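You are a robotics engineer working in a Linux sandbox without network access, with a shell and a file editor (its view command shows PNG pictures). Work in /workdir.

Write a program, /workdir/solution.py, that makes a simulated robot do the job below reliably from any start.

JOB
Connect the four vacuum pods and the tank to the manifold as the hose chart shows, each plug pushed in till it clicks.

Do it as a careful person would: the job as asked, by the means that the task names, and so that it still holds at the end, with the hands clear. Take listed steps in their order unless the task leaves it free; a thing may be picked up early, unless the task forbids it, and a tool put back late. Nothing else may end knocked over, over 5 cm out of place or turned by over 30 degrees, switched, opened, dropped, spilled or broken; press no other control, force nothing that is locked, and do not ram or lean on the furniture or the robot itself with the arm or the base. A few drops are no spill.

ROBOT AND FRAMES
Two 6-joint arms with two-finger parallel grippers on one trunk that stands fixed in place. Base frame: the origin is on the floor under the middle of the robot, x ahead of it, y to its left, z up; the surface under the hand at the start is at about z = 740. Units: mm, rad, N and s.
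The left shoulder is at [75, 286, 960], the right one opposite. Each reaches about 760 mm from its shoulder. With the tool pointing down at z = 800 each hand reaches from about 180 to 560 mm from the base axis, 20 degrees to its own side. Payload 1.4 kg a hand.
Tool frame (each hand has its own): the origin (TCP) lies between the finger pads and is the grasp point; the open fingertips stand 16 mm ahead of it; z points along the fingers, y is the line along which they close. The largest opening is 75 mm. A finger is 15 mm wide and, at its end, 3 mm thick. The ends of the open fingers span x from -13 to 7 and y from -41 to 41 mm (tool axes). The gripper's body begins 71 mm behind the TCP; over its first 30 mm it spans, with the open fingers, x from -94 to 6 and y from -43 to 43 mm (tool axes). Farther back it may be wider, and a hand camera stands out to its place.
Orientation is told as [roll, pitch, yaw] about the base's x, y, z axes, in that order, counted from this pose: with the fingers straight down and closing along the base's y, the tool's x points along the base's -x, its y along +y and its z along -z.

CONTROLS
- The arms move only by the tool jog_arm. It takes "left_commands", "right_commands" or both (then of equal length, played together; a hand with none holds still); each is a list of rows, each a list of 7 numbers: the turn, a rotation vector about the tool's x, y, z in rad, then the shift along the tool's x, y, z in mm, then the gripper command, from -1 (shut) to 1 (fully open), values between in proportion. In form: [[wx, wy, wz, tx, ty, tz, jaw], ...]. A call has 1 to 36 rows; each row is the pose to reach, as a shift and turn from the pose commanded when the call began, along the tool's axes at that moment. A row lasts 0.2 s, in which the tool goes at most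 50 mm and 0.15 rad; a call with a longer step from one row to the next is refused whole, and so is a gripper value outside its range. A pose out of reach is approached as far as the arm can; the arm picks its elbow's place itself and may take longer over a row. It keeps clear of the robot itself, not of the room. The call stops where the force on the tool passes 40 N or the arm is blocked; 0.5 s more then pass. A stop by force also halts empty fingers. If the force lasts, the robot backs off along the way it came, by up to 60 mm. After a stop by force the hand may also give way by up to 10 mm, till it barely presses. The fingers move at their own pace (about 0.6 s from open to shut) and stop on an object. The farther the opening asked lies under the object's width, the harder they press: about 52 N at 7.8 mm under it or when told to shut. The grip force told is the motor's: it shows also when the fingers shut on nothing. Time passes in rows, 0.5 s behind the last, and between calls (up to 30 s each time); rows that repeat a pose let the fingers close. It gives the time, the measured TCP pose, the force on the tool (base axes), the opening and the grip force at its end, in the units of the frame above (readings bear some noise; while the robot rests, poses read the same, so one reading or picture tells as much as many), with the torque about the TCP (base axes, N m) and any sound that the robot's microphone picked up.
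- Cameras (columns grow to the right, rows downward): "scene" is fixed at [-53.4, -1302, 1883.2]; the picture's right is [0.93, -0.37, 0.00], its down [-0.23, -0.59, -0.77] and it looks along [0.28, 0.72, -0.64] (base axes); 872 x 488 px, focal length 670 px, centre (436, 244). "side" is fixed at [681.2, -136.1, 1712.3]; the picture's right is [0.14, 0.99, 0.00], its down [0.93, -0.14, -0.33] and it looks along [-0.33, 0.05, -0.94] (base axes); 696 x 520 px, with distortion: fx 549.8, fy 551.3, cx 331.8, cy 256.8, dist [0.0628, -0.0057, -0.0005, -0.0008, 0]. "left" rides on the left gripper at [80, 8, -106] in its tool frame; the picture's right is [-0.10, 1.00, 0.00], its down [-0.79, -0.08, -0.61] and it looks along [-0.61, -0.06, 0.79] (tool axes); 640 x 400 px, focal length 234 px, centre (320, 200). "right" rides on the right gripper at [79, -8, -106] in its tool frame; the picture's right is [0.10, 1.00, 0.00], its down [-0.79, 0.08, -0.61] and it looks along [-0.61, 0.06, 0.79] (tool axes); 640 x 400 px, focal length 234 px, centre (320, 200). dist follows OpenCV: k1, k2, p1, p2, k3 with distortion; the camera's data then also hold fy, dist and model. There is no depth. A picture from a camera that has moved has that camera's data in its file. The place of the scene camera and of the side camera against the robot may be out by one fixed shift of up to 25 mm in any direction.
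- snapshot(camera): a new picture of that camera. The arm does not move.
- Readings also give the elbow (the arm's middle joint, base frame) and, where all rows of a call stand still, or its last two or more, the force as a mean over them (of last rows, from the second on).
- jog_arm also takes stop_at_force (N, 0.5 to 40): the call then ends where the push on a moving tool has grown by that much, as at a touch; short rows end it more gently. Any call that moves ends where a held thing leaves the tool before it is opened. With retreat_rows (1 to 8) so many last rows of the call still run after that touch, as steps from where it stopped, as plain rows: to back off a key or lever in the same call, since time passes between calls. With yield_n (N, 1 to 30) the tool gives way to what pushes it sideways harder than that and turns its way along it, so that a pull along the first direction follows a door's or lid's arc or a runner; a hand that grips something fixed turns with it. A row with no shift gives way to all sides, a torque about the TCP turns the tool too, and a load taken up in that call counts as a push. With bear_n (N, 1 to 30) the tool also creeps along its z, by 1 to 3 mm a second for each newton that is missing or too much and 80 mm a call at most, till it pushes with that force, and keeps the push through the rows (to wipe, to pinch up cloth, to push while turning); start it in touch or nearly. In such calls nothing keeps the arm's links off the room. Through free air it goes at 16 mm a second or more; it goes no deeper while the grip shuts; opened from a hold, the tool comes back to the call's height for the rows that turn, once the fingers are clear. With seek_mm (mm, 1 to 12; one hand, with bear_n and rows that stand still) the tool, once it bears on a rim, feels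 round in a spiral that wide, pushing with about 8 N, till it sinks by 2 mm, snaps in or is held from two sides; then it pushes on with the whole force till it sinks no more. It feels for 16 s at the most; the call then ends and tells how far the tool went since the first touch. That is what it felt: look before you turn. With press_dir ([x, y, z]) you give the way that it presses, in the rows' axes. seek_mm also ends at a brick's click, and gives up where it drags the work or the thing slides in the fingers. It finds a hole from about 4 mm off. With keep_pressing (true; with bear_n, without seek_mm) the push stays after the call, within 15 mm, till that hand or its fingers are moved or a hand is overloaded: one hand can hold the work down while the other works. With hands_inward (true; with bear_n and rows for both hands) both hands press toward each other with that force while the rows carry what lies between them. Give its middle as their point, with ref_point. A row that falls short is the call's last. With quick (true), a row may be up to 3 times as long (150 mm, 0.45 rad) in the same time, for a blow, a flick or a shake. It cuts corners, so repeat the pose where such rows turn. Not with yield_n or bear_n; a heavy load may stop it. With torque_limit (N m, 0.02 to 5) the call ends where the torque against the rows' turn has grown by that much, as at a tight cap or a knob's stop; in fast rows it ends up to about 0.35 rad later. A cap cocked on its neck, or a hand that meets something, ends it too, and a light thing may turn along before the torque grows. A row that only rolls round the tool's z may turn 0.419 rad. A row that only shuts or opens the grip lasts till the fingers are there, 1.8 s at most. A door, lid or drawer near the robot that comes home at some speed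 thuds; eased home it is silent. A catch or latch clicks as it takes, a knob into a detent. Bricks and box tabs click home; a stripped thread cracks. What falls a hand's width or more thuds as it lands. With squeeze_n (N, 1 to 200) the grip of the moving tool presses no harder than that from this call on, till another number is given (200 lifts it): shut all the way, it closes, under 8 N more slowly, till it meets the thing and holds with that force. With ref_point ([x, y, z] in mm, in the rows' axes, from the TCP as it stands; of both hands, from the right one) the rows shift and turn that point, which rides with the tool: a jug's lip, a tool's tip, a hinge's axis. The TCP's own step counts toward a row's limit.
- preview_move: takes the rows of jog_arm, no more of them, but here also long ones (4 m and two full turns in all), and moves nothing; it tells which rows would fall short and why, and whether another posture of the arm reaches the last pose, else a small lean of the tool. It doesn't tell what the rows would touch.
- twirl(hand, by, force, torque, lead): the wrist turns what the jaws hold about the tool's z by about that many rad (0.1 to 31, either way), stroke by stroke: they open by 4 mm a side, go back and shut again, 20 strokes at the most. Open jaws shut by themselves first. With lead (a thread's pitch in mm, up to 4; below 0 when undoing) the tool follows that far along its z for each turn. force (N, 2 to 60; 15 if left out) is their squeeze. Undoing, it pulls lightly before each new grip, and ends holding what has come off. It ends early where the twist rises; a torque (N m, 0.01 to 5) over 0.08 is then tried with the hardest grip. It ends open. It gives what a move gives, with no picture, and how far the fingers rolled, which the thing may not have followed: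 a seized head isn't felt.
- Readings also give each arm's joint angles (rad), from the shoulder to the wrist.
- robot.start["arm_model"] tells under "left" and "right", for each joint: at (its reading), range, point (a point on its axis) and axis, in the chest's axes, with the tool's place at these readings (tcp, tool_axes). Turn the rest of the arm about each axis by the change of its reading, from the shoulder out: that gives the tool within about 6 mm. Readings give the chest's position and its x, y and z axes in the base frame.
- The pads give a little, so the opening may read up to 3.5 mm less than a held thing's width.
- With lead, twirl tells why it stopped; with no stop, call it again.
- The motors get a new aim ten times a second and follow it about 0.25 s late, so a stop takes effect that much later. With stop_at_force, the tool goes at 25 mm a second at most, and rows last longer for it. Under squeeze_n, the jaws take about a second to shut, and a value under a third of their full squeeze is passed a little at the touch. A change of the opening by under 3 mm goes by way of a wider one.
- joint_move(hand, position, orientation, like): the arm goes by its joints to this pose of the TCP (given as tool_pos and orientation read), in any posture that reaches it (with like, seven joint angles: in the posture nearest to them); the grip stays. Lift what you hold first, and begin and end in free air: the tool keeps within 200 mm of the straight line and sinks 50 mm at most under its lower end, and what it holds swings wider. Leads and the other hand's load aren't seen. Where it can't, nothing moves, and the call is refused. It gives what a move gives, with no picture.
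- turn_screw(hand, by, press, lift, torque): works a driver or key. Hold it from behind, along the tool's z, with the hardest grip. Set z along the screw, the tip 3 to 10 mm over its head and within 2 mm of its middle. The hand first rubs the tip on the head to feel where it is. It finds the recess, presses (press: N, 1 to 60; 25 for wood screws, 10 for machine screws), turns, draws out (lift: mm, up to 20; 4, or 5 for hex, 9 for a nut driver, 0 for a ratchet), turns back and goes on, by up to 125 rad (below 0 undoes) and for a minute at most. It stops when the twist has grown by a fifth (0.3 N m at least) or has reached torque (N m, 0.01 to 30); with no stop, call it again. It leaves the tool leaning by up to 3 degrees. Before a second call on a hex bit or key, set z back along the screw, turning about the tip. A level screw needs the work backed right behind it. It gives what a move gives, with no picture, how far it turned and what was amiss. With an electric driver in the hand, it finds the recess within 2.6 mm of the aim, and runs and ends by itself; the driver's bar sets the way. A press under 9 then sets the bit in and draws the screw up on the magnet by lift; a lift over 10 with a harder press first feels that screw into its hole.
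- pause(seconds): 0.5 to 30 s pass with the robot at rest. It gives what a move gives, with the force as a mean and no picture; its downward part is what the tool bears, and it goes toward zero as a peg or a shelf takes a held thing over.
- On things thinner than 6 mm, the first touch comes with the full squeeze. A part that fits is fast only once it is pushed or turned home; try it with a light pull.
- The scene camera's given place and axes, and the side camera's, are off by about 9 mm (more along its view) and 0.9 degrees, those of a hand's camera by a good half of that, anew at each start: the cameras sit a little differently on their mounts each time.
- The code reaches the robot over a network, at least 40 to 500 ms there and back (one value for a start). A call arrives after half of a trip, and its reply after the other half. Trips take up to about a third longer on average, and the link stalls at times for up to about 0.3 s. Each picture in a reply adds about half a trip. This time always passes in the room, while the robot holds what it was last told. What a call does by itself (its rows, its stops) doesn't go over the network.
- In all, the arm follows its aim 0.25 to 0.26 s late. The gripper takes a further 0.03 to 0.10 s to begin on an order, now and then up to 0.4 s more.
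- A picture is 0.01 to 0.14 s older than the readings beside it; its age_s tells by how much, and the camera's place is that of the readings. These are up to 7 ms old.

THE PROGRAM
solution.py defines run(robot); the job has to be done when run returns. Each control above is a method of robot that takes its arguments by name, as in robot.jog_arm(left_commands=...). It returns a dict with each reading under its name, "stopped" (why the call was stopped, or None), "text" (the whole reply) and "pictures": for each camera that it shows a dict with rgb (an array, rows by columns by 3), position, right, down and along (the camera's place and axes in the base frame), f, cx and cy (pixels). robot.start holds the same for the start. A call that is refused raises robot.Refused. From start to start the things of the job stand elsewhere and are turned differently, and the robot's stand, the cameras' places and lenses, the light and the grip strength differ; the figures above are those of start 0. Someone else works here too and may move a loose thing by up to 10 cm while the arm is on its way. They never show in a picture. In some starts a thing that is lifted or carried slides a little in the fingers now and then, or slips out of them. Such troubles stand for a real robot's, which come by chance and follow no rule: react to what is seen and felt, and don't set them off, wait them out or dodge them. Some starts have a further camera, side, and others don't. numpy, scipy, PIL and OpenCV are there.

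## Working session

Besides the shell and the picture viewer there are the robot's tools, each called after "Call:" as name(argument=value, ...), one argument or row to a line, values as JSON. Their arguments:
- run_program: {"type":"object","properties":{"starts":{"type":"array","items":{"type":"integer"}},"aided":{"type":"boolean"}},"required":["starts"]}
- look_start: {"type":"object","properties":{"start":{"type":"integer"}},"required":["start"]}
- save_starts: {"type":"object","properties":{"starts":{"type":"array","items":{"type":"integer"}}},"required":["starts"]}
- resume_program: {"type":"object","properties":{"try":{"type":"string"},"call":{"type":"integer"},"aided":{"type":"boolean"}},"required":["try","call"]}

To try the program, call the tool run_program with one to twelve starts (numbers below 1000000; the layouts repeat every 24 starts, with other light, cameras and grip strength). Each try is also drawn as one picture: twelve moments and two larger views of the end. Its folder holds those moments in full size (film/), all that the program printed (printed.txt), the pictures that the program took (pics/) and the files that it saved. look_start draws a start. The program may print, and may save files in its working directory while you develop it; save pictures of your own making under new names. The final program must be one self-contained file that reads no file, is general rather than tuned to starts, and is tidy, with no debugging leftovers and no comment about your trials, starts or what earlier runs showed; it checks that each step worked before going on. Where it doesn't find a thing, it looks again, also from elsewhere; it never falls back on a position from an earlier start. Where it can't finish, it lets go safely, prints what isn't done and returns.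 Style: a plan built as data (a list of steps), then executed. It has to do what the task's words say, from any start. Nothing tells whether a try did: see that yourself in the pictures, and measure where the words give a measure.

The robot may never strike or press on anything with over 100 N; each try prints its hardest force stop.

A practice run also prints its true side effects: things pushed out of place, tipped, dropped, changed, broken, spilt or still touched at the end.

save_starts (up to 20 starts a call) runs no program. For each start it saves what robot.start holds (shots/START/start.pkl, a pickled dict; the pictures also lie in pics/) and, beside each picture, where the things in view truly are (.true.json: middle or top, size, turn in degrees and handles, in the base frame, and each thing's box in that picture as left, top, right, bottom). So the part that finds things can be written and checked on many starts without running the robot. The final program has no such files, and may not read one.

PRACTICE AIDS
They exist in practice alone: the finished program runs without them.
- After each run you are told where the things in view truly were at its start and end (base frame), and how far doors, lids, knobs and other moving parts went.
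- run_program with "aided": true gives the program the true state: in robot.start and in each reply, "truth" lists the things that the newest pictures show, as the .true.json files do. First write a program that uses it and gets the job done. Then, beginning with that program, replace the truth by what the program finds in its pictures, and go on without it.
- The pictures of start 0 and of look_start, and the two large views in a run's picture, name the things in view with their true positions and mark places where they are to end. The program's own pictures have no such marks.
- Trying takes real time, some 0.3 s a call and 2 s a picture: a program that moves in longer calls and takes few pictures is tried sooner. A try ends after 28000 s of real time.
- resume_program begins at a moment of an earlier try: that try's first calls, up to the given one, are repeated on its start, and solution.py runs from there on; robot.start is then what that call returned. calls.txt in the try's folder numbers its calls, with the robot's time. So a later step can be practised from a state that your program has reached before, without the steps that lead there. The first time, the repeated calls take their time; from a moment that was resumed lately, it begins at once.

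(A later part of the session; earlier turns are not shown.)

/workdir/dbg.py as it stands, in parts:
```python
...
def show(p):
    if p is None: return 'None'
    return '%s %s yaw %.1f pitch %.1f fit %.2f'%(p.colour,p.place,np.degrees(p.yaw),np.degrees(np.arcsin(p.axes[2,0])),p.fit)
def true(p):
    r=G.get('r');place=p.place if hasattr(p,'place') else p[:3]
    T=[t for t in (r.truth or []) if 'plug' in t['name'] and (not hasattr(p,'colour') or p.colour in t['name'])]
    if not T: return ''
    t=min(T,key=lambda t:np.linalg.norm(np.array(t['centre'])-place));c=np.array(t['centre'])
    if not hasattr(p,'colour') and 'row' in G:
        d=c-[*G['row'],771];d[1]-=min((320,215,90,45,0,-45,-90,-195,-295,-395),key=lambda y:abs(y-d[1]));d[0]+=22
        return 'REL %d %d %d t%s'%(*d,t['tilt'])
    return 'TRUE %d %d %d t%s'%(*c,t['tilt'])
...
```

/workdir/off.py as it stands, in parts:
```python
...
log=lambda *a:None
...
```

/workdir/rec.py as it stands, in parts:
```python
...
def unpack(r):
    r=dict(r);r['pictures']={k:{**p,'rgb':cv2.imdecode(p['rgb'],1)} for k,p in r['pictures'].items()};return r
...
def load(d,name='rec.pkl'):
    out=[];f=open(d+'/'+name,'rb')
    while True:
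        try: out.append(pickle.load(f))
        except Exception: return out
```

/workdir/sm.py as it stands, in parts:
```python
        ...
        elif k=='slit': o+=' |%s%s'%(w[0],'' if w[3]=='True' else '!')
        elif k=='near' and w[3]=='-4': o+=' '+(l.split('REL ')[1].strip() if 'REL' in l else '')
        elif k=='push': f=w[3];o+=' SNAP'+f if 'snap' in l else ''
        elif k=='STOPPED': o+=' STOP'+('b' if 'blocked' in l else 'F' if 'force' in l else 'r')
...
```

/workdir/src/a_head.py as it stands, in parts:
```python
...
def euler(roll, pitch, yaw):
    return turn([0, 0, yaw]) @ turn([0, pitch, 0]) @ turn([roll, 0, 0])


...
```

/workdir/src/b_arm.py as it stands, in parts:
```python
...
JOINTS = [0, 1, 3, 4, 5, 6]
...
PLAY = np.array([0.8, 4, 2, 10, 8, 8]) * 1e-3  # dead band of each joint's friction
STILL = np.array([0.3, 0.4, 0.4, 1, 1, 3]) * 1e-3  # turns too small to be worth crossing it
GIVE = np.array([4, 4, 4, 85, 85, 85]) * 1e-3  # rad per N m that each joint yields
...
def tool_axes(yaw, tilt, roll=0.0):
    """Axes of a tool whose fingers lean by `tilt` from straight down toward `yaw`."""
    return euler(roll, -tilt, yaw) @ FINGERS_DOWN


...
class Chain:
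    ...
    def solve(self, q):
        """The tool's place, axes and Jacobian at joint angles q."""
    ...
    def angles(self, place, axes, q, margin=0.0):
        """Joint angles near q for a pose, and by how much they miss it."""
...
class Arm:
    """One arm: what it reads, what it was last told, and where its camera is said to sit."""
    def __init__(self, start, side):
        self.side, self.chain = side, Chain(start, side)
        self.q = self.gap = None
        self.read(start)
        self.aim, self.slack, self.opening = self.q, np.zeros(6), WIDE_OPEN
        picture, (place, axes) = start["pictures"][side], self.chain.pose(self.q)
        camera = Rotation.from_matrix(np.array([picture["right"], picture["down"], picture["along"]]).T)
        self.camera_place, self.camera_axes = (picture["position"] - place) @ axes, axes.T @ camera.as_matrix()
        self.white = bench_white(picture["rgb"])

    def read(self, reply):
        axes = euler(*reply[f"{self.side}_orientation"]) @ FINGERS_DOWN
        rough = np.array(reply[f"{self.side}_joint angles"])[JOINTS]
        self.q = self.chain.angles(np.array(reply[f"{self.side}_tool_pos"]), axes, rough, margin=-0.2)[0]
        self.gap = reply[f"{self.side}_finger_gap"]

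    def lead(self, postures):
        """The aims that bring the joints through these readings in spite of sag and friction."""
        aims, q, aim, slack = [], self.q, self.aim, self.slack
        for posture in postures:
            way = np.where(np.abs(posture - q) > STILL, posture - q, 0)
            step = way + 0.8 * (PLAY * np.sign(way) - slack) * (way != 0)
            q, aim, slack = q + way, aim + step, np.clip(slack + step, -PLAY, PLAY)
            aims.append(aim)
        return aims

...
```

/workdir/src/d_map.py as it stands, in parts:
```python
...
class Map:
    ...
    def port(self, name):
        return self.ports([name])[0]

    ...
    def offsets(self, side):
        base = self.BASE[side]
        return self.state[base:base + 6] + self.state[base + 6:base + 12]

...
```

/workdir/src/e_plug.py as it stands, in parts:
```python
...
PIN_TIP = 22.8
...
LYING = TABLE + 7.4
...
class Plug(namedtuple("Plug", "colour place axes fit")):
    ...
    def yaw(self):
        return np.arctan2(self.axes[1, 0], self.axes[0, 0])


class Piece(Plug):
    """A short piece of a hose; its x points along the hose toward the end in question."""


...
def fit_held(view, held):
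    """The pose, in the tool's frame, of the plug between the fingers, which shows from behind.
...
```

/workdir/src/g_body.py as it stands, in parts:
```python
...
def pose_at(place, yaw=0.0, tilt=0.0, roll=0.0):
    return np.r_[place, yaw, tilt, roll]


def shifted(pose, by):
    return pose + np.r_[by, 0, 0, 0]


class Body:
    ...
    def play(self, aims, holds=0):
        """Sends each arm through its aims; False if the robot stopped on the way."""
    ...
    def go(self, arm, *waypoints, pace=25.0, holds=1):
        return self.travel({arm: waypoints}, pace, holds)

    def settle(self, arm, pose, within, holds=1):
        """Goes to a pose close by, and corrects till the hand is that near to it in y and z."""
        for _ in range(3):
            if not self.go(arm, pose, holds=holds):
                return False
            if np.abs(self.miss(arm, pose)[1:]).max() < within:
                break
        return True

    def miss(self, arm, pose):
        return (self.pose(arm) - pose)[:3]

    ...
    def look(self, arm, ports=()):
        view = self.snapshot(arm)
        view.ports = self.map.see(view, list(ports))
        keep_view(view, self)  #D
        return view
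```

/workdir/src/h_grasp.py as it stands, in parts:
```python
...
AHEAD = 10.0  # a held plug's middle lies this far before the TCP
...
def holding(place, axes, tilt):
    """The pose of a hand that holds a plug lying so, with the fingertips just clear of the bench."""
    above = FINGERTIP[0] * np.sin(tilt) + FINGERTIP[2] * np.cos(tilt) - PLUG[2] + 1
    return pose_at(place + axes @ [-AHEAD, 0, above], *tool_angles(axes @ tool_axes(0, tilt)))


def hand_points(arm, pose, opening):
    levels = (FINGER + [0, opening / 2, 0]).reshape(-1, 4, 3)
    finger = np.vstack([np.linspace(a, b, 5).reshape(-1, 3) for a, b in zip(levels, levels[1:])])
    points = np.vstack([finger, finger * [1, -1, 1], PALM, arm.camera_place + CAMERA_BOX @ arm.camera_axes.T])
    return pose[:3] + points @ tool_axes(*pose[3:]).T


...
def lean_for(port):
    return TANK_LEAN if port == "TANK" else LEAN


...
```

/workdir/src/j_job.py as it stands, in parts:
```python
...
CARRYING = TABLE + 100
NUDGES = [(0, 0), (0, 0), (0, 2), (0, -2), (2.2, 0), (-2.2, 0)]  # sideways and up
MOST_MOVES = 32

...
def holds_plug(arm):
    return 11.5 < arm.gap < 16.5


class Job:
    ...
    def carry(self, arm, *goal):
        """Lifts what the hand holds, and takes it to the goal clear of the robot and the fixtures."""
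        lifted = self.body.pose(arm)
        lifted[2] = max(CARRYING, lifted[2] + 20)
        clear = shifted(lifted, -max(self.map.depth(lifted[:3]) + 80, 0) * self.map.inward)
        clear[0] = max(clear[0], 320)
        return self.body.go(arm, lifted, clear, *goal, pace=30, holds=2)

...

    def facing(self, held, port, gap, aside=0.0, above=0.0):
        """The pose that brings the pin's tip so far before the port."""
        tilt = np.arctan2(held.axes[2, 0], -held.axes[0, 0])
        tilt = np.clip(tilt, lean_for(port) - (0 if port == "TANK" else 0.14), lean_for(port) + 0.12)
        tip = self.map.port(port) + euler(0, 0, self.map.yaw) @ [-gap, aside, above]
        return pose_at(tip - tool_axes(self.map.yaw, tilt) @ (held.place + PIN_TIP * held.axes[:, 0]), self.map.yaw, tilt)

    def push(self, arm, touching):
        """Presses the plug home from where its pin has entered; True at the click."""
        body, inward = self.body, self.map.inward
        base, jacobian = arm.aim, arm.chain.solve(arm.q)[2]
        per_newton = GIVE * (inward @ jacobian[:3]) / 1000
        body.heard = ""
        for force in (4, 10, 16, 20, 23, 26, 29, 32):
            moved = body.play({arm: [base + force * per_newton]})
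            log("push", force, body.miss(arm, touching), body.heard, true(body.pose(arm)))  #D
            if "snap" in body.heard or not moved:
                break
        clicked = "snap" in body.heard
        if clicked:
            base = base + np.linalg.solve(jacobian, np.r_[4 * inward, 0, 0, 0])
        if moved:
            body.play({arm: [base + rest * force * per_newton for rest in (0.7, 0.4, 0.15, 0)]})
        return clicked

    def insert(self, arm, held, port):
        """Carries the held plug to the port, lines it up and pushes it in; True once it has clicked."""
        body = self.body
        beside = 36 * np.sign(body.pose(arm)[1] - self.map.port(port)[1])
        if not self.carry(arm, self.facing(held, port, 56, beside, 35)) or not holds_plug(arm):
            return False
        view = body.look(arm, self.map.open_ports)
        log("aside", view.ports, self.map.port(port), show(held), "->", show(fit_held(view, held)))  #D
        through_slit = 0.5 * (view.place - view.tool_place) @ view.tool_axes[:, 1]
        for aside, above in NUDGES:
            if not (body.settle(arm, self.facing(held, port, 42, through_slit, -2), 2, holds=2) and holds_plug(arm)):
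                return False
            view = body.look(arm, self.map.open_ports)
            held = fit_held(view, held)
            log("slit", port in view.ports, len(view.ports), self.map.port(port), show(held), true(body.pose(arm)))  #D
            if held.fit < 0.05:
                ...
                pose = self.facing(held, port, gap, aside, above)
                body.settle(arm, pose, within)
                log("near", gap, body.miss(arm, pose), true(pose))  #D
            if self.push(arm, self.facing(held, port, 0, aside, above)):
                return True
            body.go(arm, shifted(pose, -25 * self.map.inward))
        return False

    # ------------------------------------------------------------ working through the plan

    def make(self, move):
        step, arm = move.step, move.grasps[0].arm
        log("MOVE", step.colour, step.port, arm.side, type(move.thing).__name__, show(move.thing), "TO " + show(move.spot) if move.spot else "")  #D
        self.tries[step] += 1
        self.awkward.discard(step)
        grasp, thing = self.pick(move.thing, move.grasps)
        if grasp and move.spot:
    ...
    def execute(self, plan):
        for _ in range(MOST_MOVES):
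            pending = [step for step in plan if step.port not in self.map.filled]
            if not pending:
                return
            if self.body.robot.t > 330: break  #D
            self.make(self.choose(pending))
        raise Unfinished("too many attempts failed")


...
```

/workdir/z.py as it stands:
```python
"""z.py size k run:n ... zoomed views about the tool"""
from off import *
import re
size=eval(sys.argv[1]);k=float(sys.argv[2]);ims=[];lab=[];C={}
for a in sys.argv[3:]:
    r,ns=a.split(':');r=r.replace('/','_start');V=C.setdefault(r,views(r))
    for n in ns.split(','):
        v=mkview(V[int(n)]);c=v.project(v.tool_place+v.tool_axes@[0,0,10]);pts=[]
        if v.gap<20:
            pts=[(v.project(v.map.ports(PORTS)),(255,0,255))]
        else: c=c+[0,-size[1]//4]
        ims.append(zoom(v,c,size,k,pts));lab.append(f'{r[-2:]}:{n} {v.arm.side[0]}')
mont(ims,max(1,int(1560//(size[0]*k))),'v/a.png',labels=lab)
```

```bash
cd /workdir
python - <<'E'
import re
def sub(f,a,b):
    s=open(f).read();assert a in s,(f,a);open(f,'w').write(s.replace(a,b,1))
f='src/b_arm.py'
sub(f,'STILL =','BACKLASH = np.array([2.7, 1.3, 0.25, 0.45, 1.5, 0]) * 1e-3  # by which each link trails its motor\nSTILL =')
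sub(f,'''        self.q = self.gap = None
''','''        self.motors, self.lag = np.array(start[f"{side}_joint angles"])[JOINTS], np.zeros(6)
        self.q = self.gap = None
''')
sub(f,'''        self.q = self.chain.angles(np.array(reply[f"{self.side}_tool_pos"]), axes, rough, margin=-0.2)[0]
''','''        motors = self.chain.angles(np.array(reply[f"{self.side}_tool_pos"]), axes, rough, margin=-0.2)[0]
        self.motors, self.lag = motors, np.clip(self.lag + motors - self.motors, -BACKLASH, BACKLASH)
        self.q = motors - self.lag
''')
sub(f,'''        """The aims that bring the joints through these readings in spite of sag and friction."""
        aims, q, aim, slack = [], self.q, self.aim, self.slack
        for posture in postures:
            way = np.where(np.abs(posture - q) > STILL, posture - q, 0)
            step = way + 0.8 * (PLAY * np.sign(way) - slack) * (way != 0)
            q, aim, slack = q + way, aim + step, np.clip(slack + step, -PLAY, PLAY)
            aims.append(aim)
''','''        """The aims that bring the links through these postures in spite of sag, friction and backlash."""
        aims, q, aim, slack, lag = [], self.q, self.aim, self.slack, self.lag
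        for posture in postures:
            sense = np.sign(posture - q) * (np.abs(posture - q) > STILL)
            way, take_up = (posture - q) * np.abs(sense), (BACKLASH * sense - lag) * np.abs(sense)
            step = way + take_up + 0.8 * (PLAY * sense - slack) * np.abs(sense)
            q, aim, slack, lag = q + way, aim + step, np.clip(slack + step, -PLAY, PLAY), lag + take_up
            self.motors = np.where(np.abs(q - postures[-1]) > 0.012, q, self.motors)
            aims.append(aim)
''')
f='src/g_body.py'
sub(f,'''    def settle(self, arm, pose, within, holds=1):
        """Goes to a pose close by, and corrects till the hand is that near to it in y and z."""
        for _ in range(3):
            if not self.go(arm, pose, holds=holds):
                return False
            if np.abs(self.miss(arm, pose)[1:]).max() < within:
                break
        return True

''','')
f='src/j_job.py'
s=open(f).read()
a=s.index('    def facing(');b=s.index('    # ------------------------------------------------------------ working through')
s=s[:a]+'''    def facing(self, held, port, gap, aside=0.0, above=0.0):
        """The pose that brings the pin's tip so far before the port, the nose a little raised."""
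        tilt = np.arctan2(held.axes[2, 0], -held.axes[0, 0]) + 0.015
        tilt = np.clip(tilt, lean_for(port) + (0.035 if port == "TANK" else -0.1), lean_for(port) + 0.12)
        tip = self.map.port(port) + euler(0, 0, self.map.yaw) @ [-gap, aside, above]
        return pose_at(tip - tool_axes(self.map.yaw, tilt) @ held.tip, self.map.yaw, tilt)

    def push(self, arm, held, strokes):
        """Presses the plug in from where its pin touches, and lets up again; True if it clicked.

        The joints are soft, so a straight push is had by aiming each beyond its place by what it yields.
        """
        body, row = self.body, euler(0, 0, self.map.yaw)
        _, axes, jacobian = arm.chain.solve(arm.q + self.map.offsets(arm.side))
        aims = []
        for force, sideways, twist, pitch in strokes:
            rock = row @ np.radians([twist, pitch, 0])
            aims.append(arm.aim + np.linalg.solve(jacobian, np.r_[3 * self.map.inward - np.cross(rock, axes @ held.tip), rock])
                        + GIVE * (row @ [force, sideways, 0] @ jacobian[:3]) / 1000)
        body.heard = ""
        body.play({arm: aims})
        return body.heard.rfind("snap") > body.heard.rfind("pop")

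    def insert(self, arm, held, port):
        """Carries the held plug to the port, lines it up and pushes it in; True once it has clicked."""
        body = self.body
        beside = 36 * np.sign(body.pose(arm)[1] - self.map.port(port)[1])
        if not self.carry(arm, self.facing(held, port, 56, beside, 35)) or not holds_plug(arm):
            return False
        view = body.look(arm, self.map.open_ports)
        log("aside", view.ports, self.map.port(port), show(held), "->", show(fit_held(view, held)))  #D
        through_slit = 0.5 * (view.place - view.tool_place) @ view.tool_axes[:, 1]
        for aside, above in NUDGES:
            sighting = self.facing(held, port, 42, through_slit, -7 if port == "TANK" else -2)
            if not (body.go(arm, shifted(sighting, -10 * self.map.inward)) and body.go(arm, sighting, holds=2) and holds_plug(arm)):
                return False
            view = body.look(arm, self.map.open_ports)
            seen = fit_held(view, held)
            log("slit", port in view.ports, len(view.ports), self.map.port(port), show(seen), body.miss(arm, self.facing(seen, port, 0)), true(body.pose(arm)))  #D
            if seen.fit < 0.05:
                return False
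            for gap in (24, 14, 6, -3):
                pose = self.facing(seen, port, gap, aside, above)
                body.go(arm, pose)
                log("near", gap, body.miss(arm, pose), true(pose))  #D
            for strokes in PUSHES:
                clicked = self.push(arm, seen, strokes)
                log("push", body.miss(arm, self.facing(seen, port, 0)), body.heard, true(body.pose(arm)))  #D
                if clicked:
                    return True
            body.go(arm, shifted(pose, -25 * self.map.inward))
        return False

'''+s[b:]
s=s.replace('''NUDGES = [(0, 0), (0, 0), (0, 2), (0, -2), (2.2, 0), (-2.2, 0)]  # sideways and up
''','''NUDGES = [(0, 0), (0, -3), (0, 3)]  # sideways and up
# Strokes of a push: force inward and sideways, twist and pitch about the pin in degrees.
PUSHES = [[(6, 0, 0, 0), (12, 0, 0, 0), *wiggle, (8, 0, 0, 0), (0, 0, 0, 0)] for wiggle in (
    [(17, 0, twist, 0) for twist in (4, 7, 0, -7, -7, 0, 7, 7, 0)],
    [(18, side, twist, -1.5) for side, twist in ((0, 3), (3, 5), (3, 0), (0, -5), (-3, -5), (-3, 0), (0, 5), (0, 0))])]
''').replace('self.body.robot.t > 330','self.body.robot.t > 300')
open(f,'w').write(s)
sub('src/e_plug.py','''        return np.arctan2(self.axes[1, 0], self.axes[0, 0])
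''','''        return np.arctan2(self.axes[1, 0], self.axes[0, 0])

    @property
    def tip(self):
        return self.place + PIN_TIP * self.axes[:, 0]
''')
s=open('sm.py').read()
s=s.replace("w[3]=='-4'","w[3]=='-3'").replace("elif k=='push': f=w[3];o+=' SNAP'+f if 'snap' in l else ''","elif k=='push': o+=' SNAP' if 'snap' in l else ' x'+(l.split('REL ')[1].strip().replace(' ',',') if 'REL' in l else '')")
open('sm.py','w').write(s)
s=open('dbg.py').read().replace("771];d[1]","772];d[1]");open('dbg.py','w').write(s)
E
python build.py; python - <<'E'
from off import *
from rec import load,unpack
L=load('/workdir/runs/021_start3');A=Arm(unpack(L[0][2]),'right')
for t in (35,42,44,46):
    p=holding(np.array([0,0,LYING]),np.eye(3),np.radians(t));P=hand_points(A,p,28);print(t,p[2]-740,P[-18:,2].min()-740)
E
```

```text
1306 lines
35 17.77510352276113 36.128836561618414
42 17.218093736232163 18.881354958591487
44 17.015046313232574 13.894124713927681
46 16.792913444315673 8.891611385574151
```

Call:
run_program(
  starts=[0,1,2,3,4,5],
  aided=true,
)

```text
start 0: the program ran to its end; ended at 318 s after 202 calls; force stops 0; side effects: none; picture: runs/022_start0/film.png
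truly, at the start (base frame, mm): red hose middle [384.0, -190.0, 746.0]; red hose plug middle [330.0, 63.0, 748.0], turned -66.0 degrees; red hose plug middle [397.0, -451.0, 747.0], turned 107.0 degrees; yellow hose middle [265.0, -76.0, 744.0]; yellow hose plug middle [246.0, 185.0, 747.0], turned 17.0 degrees; yellow hose plug middle [285.0, -337.0, 747.0], turned 152.0 degrees; green hose middle [449.0, -162.0, 746.0]; green hose plug middle [486.0, 97.0, 747.0], turned 95.0 degrees; green hose plug middle [439.0, -422.0, 747.0], turned 82.0 degrees; blue hose middle [414.0, -31.0, 744.0]; blue hose plug middle [370.0, 227.0, 747.0], turned 100.0 degrees; blue hose plug middle [489.0, -280.0, 747.0], turned 139.0 degrees; black hose middle [387.0, 11.0, 746.0]; black hose plug middle [474.0, 256.0, 747.0], turned 45.0 degrees; black hose plug middle [330.0, -241.0, 747.0], turned 156.0 degrees; hose chart middle [765.0, -195.0, 873.0], turned -85.0 degrees
truly, at the end (base frame, mm): red hose middle [385.0, -127.0, 758.0]; red hose plug middle [506.0, 14.0, 772.0], turned 46.0 degrees; red hose plug middle [506.0, -270.0, 772.0], turned -95.0 degrees; yellow hose middle [201.0, -65.0, 618.0]; yellow hose plug middle [165.0, -49.0, 372.0], turned 78.0 degrees; yellow hose plug middle [342.0, -133.0, 753.0], turned -115.0 degrees; green hose middle [344.0, -257.0, 749.0]; green hose plug middle [389.0, -51.0, 747.0], turned -57.0 degrees; green hose plug middle [506.0, -370.0, 771.0], turned 180.0 degrees; blue hose middle [415.0, -30.0, 744.0]; blue hose plug middle [370.0, 227.0, 747.0], turned 89.0 degrees; blue hose plug middle [489.0, -280.0, 747.0], turned 143.0 degrees; black hose middle [378.0, 20.0, 746.0]; black hose plug middle [476.0, 262.0, 747.0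], turned 71.0 degrees; black hose plug middle [272.0, -219.0, 747.0], turned 94.0 degrees

start 1: the program ran to its end; ended at 345 s after 201 calls; force stops 0; side effects: none; picture: runs/022_start1/film.png
truly, at the start (base frame, mm): red hose middle [320.0, 62.0, 747.0]; red hose plug middle [379.0, 317.0, 747.0], turned 80.0 degrees; red hose plug middle [263.0, -194.0, 747.0], turned -96.0 degrees; yellow hose middle [235.0, -84.0, 744.0]; yellow hose plug middle [206.0, 176.0, 747.0], turned 34.0 degrees; yellow hose plug middle [264.0, -345.0, 747.0], turned 155.0 degrees; green hose middle [366.0, -62.0, 744.0]; green hose plug middle [372.0, 199.0, 747.0], turned 100.0 degrees; green hose plug middle [363.0, -324.0, 747.0], turned 71.0 degrees; blue hose middle [333.0, -34.0, 744.0]; blue hose plug middle [315.0, 227.0, 747.0], turned 73.0 degrees; blue hose plug middle [320.0, -294.0, 747.0], turned 120.0 degrees; black hose middle [277.0, 89.0, 745.0]; black hose plug middle [279.0, 345.0, 747.0], turned 168.0 degrees; black hose plug middle [351.0, -158.0, 751.0], turned 22.0 degrees; hose chart middle [632.0, -49.0, 873.0], turned -78.0 degrees
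truly, at the end (base frame, mm): red hose middle [306.0, 0.0, 746.0]; red hose plug middle [379.0, 251.0, 747.0], turned 30.0 degrees; red hose plug middle [233.0, -251.0, 748.0], turned -104.0 degrees; yellow hose middle [206.0, -96.0, 744.0]; yellow hose plug middle [209.0, 165.0, 747.0], turned 58.0 degrees; yellow hose plug middle [261.0, -345.0, 747.0], turned 108.0 degrees; green hose middle [296.0, -187.0, 758.0]; green hose plug middle [406.0, -26.0, 772.0], turned -35.0 degrees; green hose plug middle [407.0, -320.0, 771.0], turned -175.0 degrees; blue hose middle [311.0, 25.0, 749.0]; blue hose plug middle [407.0, 190.0, 772.0], turned -5.0 degrees; blue hose plug middle [367.0, -215.0, 747.0], turned -177.0 degrees; black hose middle [293.0, -260.0, 762.0]; black hose plug middle [407.0, -115.0, 772.0], turned 91.0 degrees; black hose plug middle [405.0, -419.0, 772.0], turned 87.0 degrees

start 2: the program ran to its end; ended at 305 s after 169 calls; force stops 2, the hardest at 40 N; side effects: none; picture: runs/022_start2/film.png
truly, at the start (base frame, mm): red hose middle [382.0, 19.0, 744.0]; red hose plug middle [384.0, 281.0, 747.0], turned 92.0 degrees; red hose plug middle [380.0, -243.0, 747.0], turned 84.0 degrees; yellow hose middle [301.0, -34.0, 744.0]; yellow hose plug middle [268.0, 226.0, 747.0], turned -4.0 degrees; yellow hose plug middle [333.0, -293.0, 747.0], turned 116.0 degrees; green hose middle [454.0, 45.0, 746.0]; green hose plug middle [443.0, 306.0, 747.0], turned 108.0 degrees; green hose plug middle [452.0, -217.0, 747.0], turned 77.0 degrees; blue hose middle [434.0, 123.0, 744.0]; blue hose plug middle [412.0, 383.0, 747.0], turned 59.0 degrees; blue hose plug middle [484.0, -133.0, 747.0], turned 68.0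 degrees; black hose middle [329.0, 87.0, 744.0]; black hose plug middle [325.0, 349.0, 747.0], turned 103.0 degrees; black hose plug middle [345.0, -174.0, 747.0], turned 92.0 degrees
truly, at the end (base frame, mm): red hose middle [353.0, -26.0, 746.0]; red hose plug middle [381.0, 223.0, 747.0], turned -137.0 degrees; red hose plug middle [442.0, -255.0, 747.0], turned -27.0 degrees; yellow hose middle [298.0, -34.0, 744.0]; yellow hose plug middle [267.0, 226.0, 747.0], turned 58.0 degrees; yellow hose plug middle [333.0, -293.0, 747.0], turned 100.0 degrees; green hose middle [390.0, -72.0, 756.0]; green hose plug middle [507.0, 75.0, 772.0], turned -67.0 degrees; green hose plug middle [507.0, -220.0, 772.0], turned -173.0 degrees; blue hose middle [383.0, 158.0, 755.0]; blue hose plug middle [507.0, 290.0, 772.0], turned -44.0 degrees; blue hose plug middle [507.0, 30.0, 772.0], turned -144.0 degrees; black hose middle [303.0, 92.0, 744.0]; black hose plug middle [326.0, 350.0, 747.0], turned 59.0 degrees; black hose plug middle [341.0, -164.0, 747.0], turned 104.0 degrees

start 3: the program ran to its end; ended at 356 s after 193 calls; force stops 0; side effects: none; picture: runs/022_start3/film.png
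truly, at the start (base frame, mm): red hose middle [305.0, -66.0, 744.0]; red hose plug middle [292.0, 196.0, 747.0], turned 98.0 degrees; red hose plug middle [318.0, -327.0, 747.0], turned 85.0 degrees; yellow hose middle [242.0, -136.0, 744.0]; yellow hose plug middle [184.0, 120.0, 747.0], turned 26.0 degrees; yellow hose plug middle [299.0, -391.0, 747.0], turned 160.0 degrees; green hose middle [378.0, -47.0, 744.0]; green hose plug middle [393.0, 214.0, 747.0], turned 90.0 degrees; green hose plug middle [368.0, -309.0, 747.0], turned 97.0 degrees; blue hose middle [361.0, 156.0, 745.0]; blue hose plug middle [338.0, 417.0, 747.0], turned 103.0 degrees; blue hose plug middle [396.0, -103.0, 748.0], turned -78.0 degrees; black hose middle [323.0, 152.0, 744.0]; black hose plug middle [302.0, 413.0, 747.0], turned 134.0 degrees; black hose plug middle [343.0, -109.0, 747.0], turned 65.0 degrees; hose chart middle [647.0, 43.0, 873.0], turned -85.0 degrees
truly, at the end (base frame, mm): red hose middle [287.0, -29.0, 756.0]; red hose plug middle [407.0, 115.0, 772.0], turned -19.0 degrees; red hose plug middle [407.0, -170.0, 772.0], turned -180.0 degrees; yellow hose middle [235.0, -137.0, 744.0]; yellow hose plug middle [174.0, 117.0, 747.0], turned 74.0 degrees; yellow hose plug middle [299.0, -391.0, 747.0], turned 99.0 degrees; green hose middle [359.0, -118.0, 744.0]; green hose plug middle [403.0, 139.0, 747.0], turned 101.0 degrees; green hose plug middle [312.0, -374.0, 748.0], turned -89.0 degrees; blue hose middle [256.0, 107.0, 748.0]; blue hose plug middle [345.0, 265.0, 748.0], turned -162.0 degrees; blue hose plug middle [406.0, -20.0, 771.0], turned -177.0 degrees; black hose middle [318.0, 153.0, 744.0]; black hose plug middle [302.0, 414.0,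 747.0], turned 147.0 degrees; black hose plug middle [307.0, -107.0, 747.0], turned 51.0 degrees

start 4: the program ran to its end; ended at 309 s after 182 calls; force stops 0; side effects: none; picture: runs/022_start4/film.png
truly, at the start (base frame, mm): red hose middle [395.0, -195.0, 744.0]; red hose plug middle [395.0, 67.0, 747.0], turned 88.0 degrees; red hose plug middle [392.0, -456.0, 747.0], turned 85.0 degrees; yellow hose middle [237.0, -223.0, 744.0]; yellow hose plug middle [250.0, 38.0, 747.0], turned 10.0 degrees; yellow hose plug middle [225.0, -484.0, 747.0], turned 145.0 degrees; green hose middle [427.0, -72.0, 744.0]; green hose plug middle [426.0, 190.0, 747.0], turned 127.0 degrees; green hose plug middle [428.0, -333.0, 747.0], turned 63.0 degrees; blue hose middle [359.0, -73.0, 744.0]; blue hose plug middle [362.0, 188.0, 747.0], turned 94.0 degrees; blue hose plug middle [329.0, -332.0, 747.0], turned 83.0 degrees; black hose middle [274.0, 2.0, 744.0]; black hose plug middle [256.0, 263.0, 747.0], turned 132.0 degrees; black hose plug middle [292.0, -259.0, 747.0], turned 66.0 degrees; hose chart middle [701.0, -158.0, 873.0], turned -80.0 degrees
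truly, at the end (base frame, mm): red hose middle [336.0, -128.0, 758.0]; red hose plug middle [456.0, 15.0, 772.0], turned 9.0 degrees; red hose plug middle [456.0, -270.0, 772.0], turned -73.0 degrees; yellow hose middle [236.0, -223.0, 744.0]; yellow hose plug middle [251.0, 38.0, 747.0], turned 52.0 degrees; yellow hose plug middle [225.0, -484.0, 747.0], turned 90.0 degrees; green hose middle [427.0, -72.0, 744.0]; green hose plug middle [426.0, 190.0, 747.0], turned 117.0 degrees; green hose plug middle [428.0, -333.0, 747.0], turned 70.0 degrees; blue hose middle [320.0, -19.0, 749.0]; blue hose plug middle [457.0, 140.0, 772.0], turned 20.0 degrees; blue hose plug middle [335.0, -263.0, 747.0], turned 179.0 degrees; black hose middle [274.0, 2.0, 744.0]; black hose plug middle [256.0, 263.0, 747.0], turned 111.0 degrees; black hose plug middle [292.0, -259.0, 747.0], turned 87.0 degrees

start 5: the program ran to its end; ended at 320 s after 208 calls; force stops 0; side effects: none; picture: runs/022_start5/film.png
truly, at the start (base frame, mm): red hose middle [396.0, -44.0, 747.0]; red hose plug middle [379.0, 216.0, 749.0], turned -169.0 degrees; red hose plug middle [384.0, -305.0, 748.0], turned -8.0 degrees; yellow hose middle [440.0, -182.0, 745.0]; yellow hose plug middle [493.0, 75.0, 748.0], turned -103.0 degrees; yellow hose plug middle [383.0, -437.0, 747.0], turned 73.0 degrees; green hose middle [475.0, -49.0, 744.0]; green hose plug middle [478.0, 212.0, 747.0], turned 99.0 degrees; green hose plug middle [472.0, -311.0, 747.0], turned 64.0 degrees; blue hose middle [405.0, 99.0, 744.0]; blue hose plug middle [382.0, 359.0, 747.0], turned 76.0 degrees; blue hose plug middle [426.0, -162.0, 747.0], turned 98.0 degrees; black hose middle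 [383.0, 113.0, 746.0]; black hose plug middle [432.0, 370.0, 747.0], turned -60.0 degrees; black hose plug middle [340.0, -145.0, 747.0], turned 148.0 degrees
truly, at the end (base frame, mm): red hose middle [385.0, -30.0, 757.0]; red hose plug middle [503.0, 114.0, 772.0], turned 93.0 degrees; red hose plug middle [506.0, -170.0, 771.0], turned 90.0 degrees; yellow hose middle [384.0, -192.0, 745.0]; yellow hose plug middle [387.0, 69.0, 748.0], turned -99.0 degrees; yellow hose plug middle [390.0, -453.0, 747.0], turned 131.0 degrees; green hose middle [389.0, -98.0, 752.0]; green hose plug middle [432.0, 65.0, 753.0], turned -114.0 degrees; green hose plug middle [506.0, -270.0, 771.0], turned -161.0 degrees; blue hose middle [383.0, 107.0, 754.0]; blue hose plug middle [506.0, 240.0, 771.0], turned 0.0 degrees; blue hose plug middle [506.0, -20.0, 771.0], turned -168.0 degrees; black hose middle [390.0, -215.0, 757.0]; black hose plug middle [506.0, -65.0, 771.0], turned -5.0 degrees; black hose plug middle [506.0, -369.0, 771.0], turned 173.0 degrees
```

```bash
cd /workdir; python sm.py 022
```

```text
== 022_start0
15@22 green POD 4 R low(p-0.9 f0.73) g13.9 |27 -1 0 7 t97 x-1,1,5,t96 x-1,1,4,t96 |37 => False
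43@64 red A R low(p0.2 f0.78) g14.3 |55 -1 0 4 t94 x-1,-2,2,t93 SNAP => True
66@104 red POD 3 R low(p-1.0 f0.80) g14.0 |78 -1 0 3 t95 x4,0,0,t89 SNAP => True
89@139 yellow B R low(p-0.5 f0.81) g14.2 |101 -1 0 -3 t85 x-1,0,-2,t84 x-1,-1,-3,t83 |111 -1 0 -6 t88 x-1,-1,-7,t87 x-1,-1,-8,t87 |121 -1 -2 9 t97 x-1,-1,9,t96 x-1,-1,6,t96 => False
134@212 green POD 4 R low(p-1.5 f0.74) g13.9 |146 0 1 0 t95 SNAP => True
159@250 green C R high:None => False
168@264 green C R high:None => False
177@279 green C L LAY high:None => False
189@297 green C R Piece LAY low(p0.0 f0.68) g4.20 => False
 202 317 END ['POD 1', 'POD 2', 'B', 'C', 'D', 'IN', 'TANK'] 9
== 022_start1
15@22 green POD 4 R low(p-1.7 f0.59) g14.1 |27! -2 -1 9 t98 x0,-1,7,t97 x0,0,4,t96 |37 -3 1 -1 t89 SNAP => True
47@77 green C R low(p-1.2 f0.70) g13.9 |59 -1 1 7 t96 x-1,2,4,t95 x-1,1,3,t95 |69 -1 1 -5 t85 x-1,0,-5,t83 x-1,1,-5,t83 |79 -2 0 2 t86 SNAP => True
89@149 black TANK R high:None => False
95@162 black TANK R low(p1.9 f0.61) g14.3 |107 -1 1 -1 t90 SNAP => True
117@199 black IN R low(p3.5 f0.68) g14.0 |129 0 0 -2 t91 x-1,-1,-6,t89 x-1,-1,-6,t89 MISS |139 -1 0 -7 t91 x-1,0,-8,t90 x-1,0,-9,t89 MISS |149 0 0 0 t91 SNAP => True
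159@273 blue POD 2 L low(p1.2 f0.77) g14.2 |171 -1 0 4 t98 x-1,0,3,t97 x0,1,0,t97 |181 -1 0 3 t98 x-1,2,1,t97 x3,1,-3,t97 |191 -1 0 0 t90 SNAP => True
 201 344 END ['POD 1', 'A', 'B', 'D', 'POD 3'] 6
== 022_start2
15@25 blue POD 2 L low(p-1.1 f0.81) g14.3 |27 -1 0 5 t97 x-1,0,4,t96 x0,-1,1,t95 |37 0 0 0 t96 x5,1,-2,t96 x7,1,-2,t96 |47 0 0 3 t89 x7,1,0,t90 SNAP => True
58@105 blue D L low(p-0.5 f0.79) g14.2 |70 2 0 0 t90 SNAP => True
80@144 red POD 3 L low(p-1.1 f0.54) g13.6 |92 -2 3 1 t89 x5,0,-1,t91 STOPF x4,0,0,t91 |102 -1 0 -2 t89 x5,0,0,t90 STOPF x5,0,0,t91 |112 -1 1 3 t89 x-3,7,-5,t88 x-1,3,-6,t88 => False
125@226 green POD 4 R low(p-0.8 f0.75) g13.8 |137 1 0 0 t90 SNAP => True
147@265 green C L low(p0.2 f0.71) g13.7 |159! 1 0 0 t89 SNAP => True
 169 304 END ['POD 1', 'A', 'B', 'IN', 'POD 3', 'TANK'] 5
== 022_start3
15@25 red A R low(p1.4 f0.83) g14.3 |27 0 0 0 t91 SNAP => True
37@66 red POD 3 R low(p-1.3 f0.82) g14.1 |49 -1 -1 4 t95 x0,0,2,t94 x5,0,0,t91 |59 -1 -1 3 t92 x4,0,0,t90 SNAP => True
70@126 green POD 4 R low(p-1.0 f0.71) g13.9 |82 -1 0 7 t96 x-1,0,3,t94 x0,0,1,t94 |92 -1 -1 3 t95 x-1,0,0,t92 x4,0,0,t89 |102 -1 1 8 t90 x-1,0,6,t89 x-1,-1,4,t88 => False
115@210 blue D R low(p-2.6 f0.70) g14.0 |127 -1 0 8 t95 x-1,0,4,t93 x-1,0,5,t93 |137 -1 0 4 t94 x0,1,1,t93 SNAP => True
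148@272 blue POD 2 L low(p-1.6 f0.79) g14.3 |160 -1 0 8 t95 x-1,0,7,t95 x-1,1,4,t94 |170 -1 1 6 t96 x-1,1,4,t95 x0,1,1,t94 |180 -1 -1 11 t95 x-1,0,9,t94 x-1,1,8,t93 => False
 193 355 END ['POD 1', 'POD 2', 'B', 'C', 'IN', 'POD 4', 'TANK'] 5
== 022_start4
15@23 red A R low(p-0.8 f0.78) g13.9 |27 -5 -1 -1 t86 SNAP => True
37@60 red POD 3 R low(p-2.7 f0.77) g13.8 |49 -1 0 5 t93 x-1,-1,3,t92 x0,0,2,t91 |59 -1 0 4 t93 x0,-1,2,t92 x2,0,0,t91 |69 -1 0 10 t91 x-1,0,7,t90 x-1,-1,6,t90 => False
82@137 red POD 3 R low(p-3.3 f0.73) g13.9 |94 -1 0 9 t91 x-1,-1,5,t90 x-1,-2,4,t89 |104 -1 1 5 t91 x-1,0,2,t90 x2,0,1,t87 |114 -1 0 9 t88 x-1,0,7,t87 x-1,1,7,t87 => False
127@214 red POD 3 R low(p-2.6 f0.76) g14.0 |139 -1 1 6 t91 x0,0,2,t90 x6,0,1,t86 |149 -2 0 2 t83 x6,0,3,t83 SNAP => True
160@269 blue POD 2 R low(p0.1 f0.79) g14.0 |172! -3 1 0 t91 SNAP => True
 MISS 182 308 END ['POD 1', 'B', 'C', 'D', 'IN', 'POD 4', 'TANK'] 5
== 022_start5
15@20 blue POD 2 L low(p-0.7 f0.80) g14.1 |27 -1 1 -7 t90 x-1,1,-10,t88 STOPb x-1,2,-10,t89 |37 0 0 -3 t97 SNAP => True
47@67 blue D R low(p-1.9 f0.80) g13.9 |59 -1 2 5 t96 x-1,1,3,t95 SNAP => True
70@102 red POD 3 R low(p-0.5 f0.83) g13.8 |82 -1 0 4 t96 x0,0,2,t95 SNAP => True
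93@138 red A L low(p-1.0 f0.78) g14.1 |105 -2 0 -1 t90 SNAP => True
115@170 black TANK R low(p0.3 f0.62) g14.0 |127! 0 0 -2 t95 SNAP => True
140@205 green POD 4 R low(p-0.4 f0.72) g14.3 |152 -1 -1 4 t95 x-1,0,-1,t94 x4,0,-1,t92 |162 -1 -1 2 t93 x6,0,-1,t93 SNAP => True
173@265 green C L LAY low(p-2.2 f0.81) g13.6 MISS => False
186@288 black IN R low(p-2.7 f0.67) g13.8 |198! -1 -1 3 t93 SNAP => True
 208 320 END ['POD 1', 'B', 'C'] 8
```

```bash
cd /workdir && grep -h "aside\|slit" runs/022_start[034]/log.txt | sed 's/aside \[[^]]*\]/aside/' | cut -c1-200 | head -60; python z.py 50,70 5 022/0:24,27,55,78,101,146 022/3:27,49,82,127,160,180 022/1:107,129,27,59,171,181
```

```text
24 38 aside [ 515.3 -363.8  771.0] green [-1.1 -0.0 13.5] yaw 180.0 pitch 36.2 fit 0.73 -> green [2.4 0.1 9.7] yaw 180.0 pitch 34.3 fit 0.17
27 41 slit True 6 [ 515.2 -363.9  771.0] green [ 3.2  0.4 16.1] yaw 180.0 pitch 51.5 fit 0.08 [-41.6  -4.6  -8.8] REL -43 -4 -1 t93
37 57 slit True 6 [ 515.2 -363.9  771.0] green [-0.4  0.5 13.3] yaw 180.0 pitch 33.0 fit 0.04 [-41.7  -4.3  -1.3] REL -43 -4 -1 t93
52 82 aside [509.8  20.5 771.0] red [-1.6 -0.0 14.7] yaw 180.0 pitch 34.8 fit 0.78 -> red [-2.0  0.0 13.4] yaw 180.0 pitch 37.0 fit 0.19
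55 85 slit True 7 [509.8  20.5 771.0] red [ 2.5  0.1 13.1] yaw 180.0 pitch 51.3 fit 0.12 [-45.4  -4.4  -4.8] REL -45 -4 1 t89
75 119 aside [ 513.4 -264.6  771.0] red [-2.9  0.0 14.0] yaw -180.0 pitch 36.5 fit 0.80 -> red [ 2.6  0.1 14.1] yaw 180.0 pitch 52.5 fit 0.22
78 122 slit True 7 [ 513.4 -264.6  771.0] red [ 2.3  0.1 14.5] yaw 180.0 pitch 52.4 fit 0.19 [-43.5  -4.9  -8.2] REL -41 -5 -1 t92
98 156 aside [510.3 -24.7 771.0] yellow [-2.7 -0.0 14.2] yaw -180.0 pitch 35.4 fit 0.81 -> yellow [-6.2  0.4 15.3] yaw 180.0 pitch 24.6 fit 0.17
101 160 slit True 6 [510.2 -24.8 771.0] yellow [-3.7  0.4 13.0] yaw 180.0 pitch 27.7 fit 0.10 [-43.4  -3.9  -0.7] REL -43 -4 -2 t92
111 176 slit True 6 [510.2 -24.8 771.0] yellow [-2.6  0.2 13.6] yaw 180.0 pitch 32.4 fit 0.08 [-42.0  -3.7   0.0] REL -42 -4 0 t93
121 192 slit True 6 [510.2 -24.8 771.0] yellow [ 0.3  0.4 17.6] yaw 180.0 pitch 50.8 fit 0.10 [-40.7  -3.5  -8.3] REL -42 -3 -1 t92
143 228 aside [ 514.2 -364.8  771.0] green [-2.4  0.0 14.4] yaw 180.0 pitch 36.5 fit 0.74 -> green [-2.0  0.5 14.0] yaw 180.0 pitch 33.9 fit 0.17
146 231 slit True 5 [ 514.2 -364.8  771.0] green [7.1 0.0 8.8] yaw 180.0 pitch 52.0 fit 0.10 [-51.3  -4.0  -7.8] REL -44 -3 -2 t93
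24 44 aside [422.2 116.7 771.0] red [-3.1 -0.0 14.1] yaw -180.0 pitch 33.9 fit 0.83 -> red [-2.4  0.0 14.6] yaw 180.0 pitch 34.2 fit 0.19
27 48 slit True 7 [422.2 116.7 771.0] red [-2.4 -0.1 14.4] yaw 180.0 pitch 34.1 fit 0.14 [-40.9  -4.2  -1.6] REL -41 -4 -2 t91
46 83 aside [ 423.7 -168.1  771.0] red [-2.6  0.0 14.2] yaw 180.0 pitch 36.5 fit 0.82 -> red [-2.0  0.2 14.2] yaw 180.0 pitch 34.6 fit 0.22
49 87 slit True 7 [ 423.5 -168.2  771.0] red [ 2.8  0.1 15.0] yaw 180.0 pitch 52.2 fit 0.17 [-42.6  -4.6  -8.0] REL -40 -5 -1 t93
59 106 slit True 7 [ 423.4 -168.3  771.0] red [ 1.2  0.2 16.5] yaw 180.0 pitch 52.9 fit 0.23 [-42.9  -4.6 -10.7] REL -43 -5 -4 t88
79 145 aside [ 424.2 -268.1  771.0] green [-1.4  0.0 13.7] yaw -180.0 pitch 36.4 fit 0.71 -> green [-0.1  0.2 11.7] yaw 180.0 pitch 34.8 fit 0.19
82 149 slit True 5 [ 424.2 -268.0  771.0] green [ 1.4  0.5 16.8] yaw 180.0 pitch 52.0 fit 0.15 [-41.4  -4.0  -9.3] REL -41 -4 -2 t92
92 168 slit True 5 [ 424.2 -268.1  771.0] green [ 1.6  0.2 16.6] yaw 180.0 pitch 51.8 fit 0.15 [-42.3  -3.8 -10.8] REL -42 -3 -3 t92
102 186 slit True 5 [ 424.3 -268.1  771.0] green [ 1.0  0.2 16.6] yaw 180.0 pitch 52.6 fit 0.25 [-41.6  -3.0  -9.7] REL -42 -3 -3 t86
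124 229 aside [423.0 -18.1 771.0] blue [-0.9  0.0 13.5] yaw -180.0 pitch 38.0 fit 0.70 -> blue [ 0.0  0.7 13.8] yaw 180.0 pitch 36.0 fit 0.22
127 233 slit True 6 [422.9 -18.2 771.0] blue [ 2.2  0.8 17.4] yaw 180.0 pitch 51.9 fit 0.13 [-39.0  -4.7  -9.5] REL -43 -5 -2 t92
137 252 slit True 6 [422.9 -18.2 771.0] blue [ 3.3  0.5 16.0] yaw 180.0 pitch 52.1 fit 0.14 [-43.4  -5.0 -10.8] REL -45 -5 -3 t92
157 290 aside [424.3 240.4 771.0] blue [-2.3 -0.0 14.5] yaw 180.0 pitch 36.5 fit 0.79 -> blue [-0.5  0.0 12.5] yaw 180.0 pitch 35.9 fit 0.15
160 294 slit True 4 [424.2 240.5 771.0] blue [ 1.7 -0.2 19.7] yaw 180.0 pitch 43.1 fit 0.11 [-39.6   4.0  -8.7] REL -44 5 -1 t91
170 313 slit True 4 [424.2 240.5 771.0] blue [ 1.3 -0.2 20.3] yaw 180.0 pitch 43.0 fit 0.11 [-41.2   1.6  -9.5] REL -46 2 -2 t91
180 331 slit True 4 [424.2 240.5 771.0] blue [ 1.7 -0.4 19.7] yaw 180.0 pitch 43.0 fit 0.10 [-41.9   2.2  -9.1] REL -46 3 -2 t91
24 40 aside [471.8  16.0 771.0] red [-2.9 -0.0 14.5] yaw 180.0 pitch 35.5 fit 0.78 -> red [-2.7 -0.2 14.5] yaw 180.0 pitch 34.2 fit 0.19
27 44 slit True 7 [472.0  16.1 771.0] red [-6.4  0.5 16.9] yaw 180.0 pitch 27.1 fit 0.07 [-40.0  -6.8  -1.0] REL -46 -8 0 t93
46 76 aside [ 471.4 -269.1  771.0] red [-0.5 -0.0 14.3] yaw 180.0 pitch 37.9 fit 0.77 -> red [-0.8 -0.5 14.8] yaw 180.0 pitch 38.1 fit 0.12
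49 79 slit True 7 [ 471.5 -269.0  771.0] red [ 2.1 -0.5 17.7] yaw 180.0 pitch 55.1 fit 0.17 [-40.6  -7.9 -11.5] REL -40 -8 -3 t91
59 97 slit True 7 [ 471.5 -269.1  771.0] red [ 1.9 -0.4 18.0] yaw 180.0 pitch 55.1 fit 0.18 [-40.3  -7.9 -11.4] REL -40 -8 -3 t91
69 114 slit True 7 [ 471.5 -269.1  771.0] red [ 1.7 -0.4 18.2] yaw 180.0 pitch 55.2 fit 0.20 [-40.6  -7.4 -11.2] REL -41 -8 -3 t89
91 153 aside [ 471.4 -269.2  771.0] red [-1.7 -0.0 14.5] yaw -180.0 pitch 38.7 fit 0.73 -> red [-0.2 -0.2 16.4] yaw 180.0 pitch 54.3 fit 0.25
94 157 slit True 7 [ 471.4 -269.2  771.0] red [-0.1 -0.2 16.3] yaw 180.0 pitch 54.7 fit 0.25 [-41.0  -7.1  -7.7] REL -43 -8 1 t89
104 174 slit True 7 [ 471.4 -269.2  771.0] red [-0.2 -0.2 16.4] yaw 180.0 pitch 54.3 fit 0.23 [-42.6  -7.2  -8.9] REL -45 -8 -1 t89
114 192 slit True 7 [ 471.4 -269.2  771.0] red [ 0.0 -0.2 15.9] yaw 180.0 pitch 54.2 fit 0.27 [-42.5  -7.2  -7.9] REL -44 -8 0 t87
136 229 aside [ 471.3 -269.3  771.0] red [-1.3 -0.0 13.7] yaw -180.0 pitch 37.8 fit 0.76 -> red [ 0.4 -0.2 15.8] yaw 180.0 pitch 54.2 fit 0.22
139 233 slit True 7 [ 471.3 -269.3  771.0] red [ 0.6 -0.2 16.0] yaw 180.0 pitch 54.0 fit 0.22 [-40.1  -8.7  -8.2] REL -41 -9 0 t89
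149 250 slit True 7 [ 471.3 -269.3  771.0] red [ 0.2 -0.5 15.3] yaw 180.0 pitch 55.2 fit 0.27 [-42.2  -6.7  -8.9] REL -44 -7 -2 t81
169 287 aside [472.1 140.6 771.0] blue [-1.8  0.0 14.3] yaw 180.0 pitch 34.9 fit 0.79 -> blue [-1.7 -0.2 13.6] yaw 180.0 pitch 33.1 fit 0.15
172 291 slit False 3 [472.0 140.6 771.0] blue [-2.0 -0.2 14.1] yaw 180.0 pitch 33.4 fit 0.09 [-40.8  -6.0   1.0] REL -44 -7 2 t93
```

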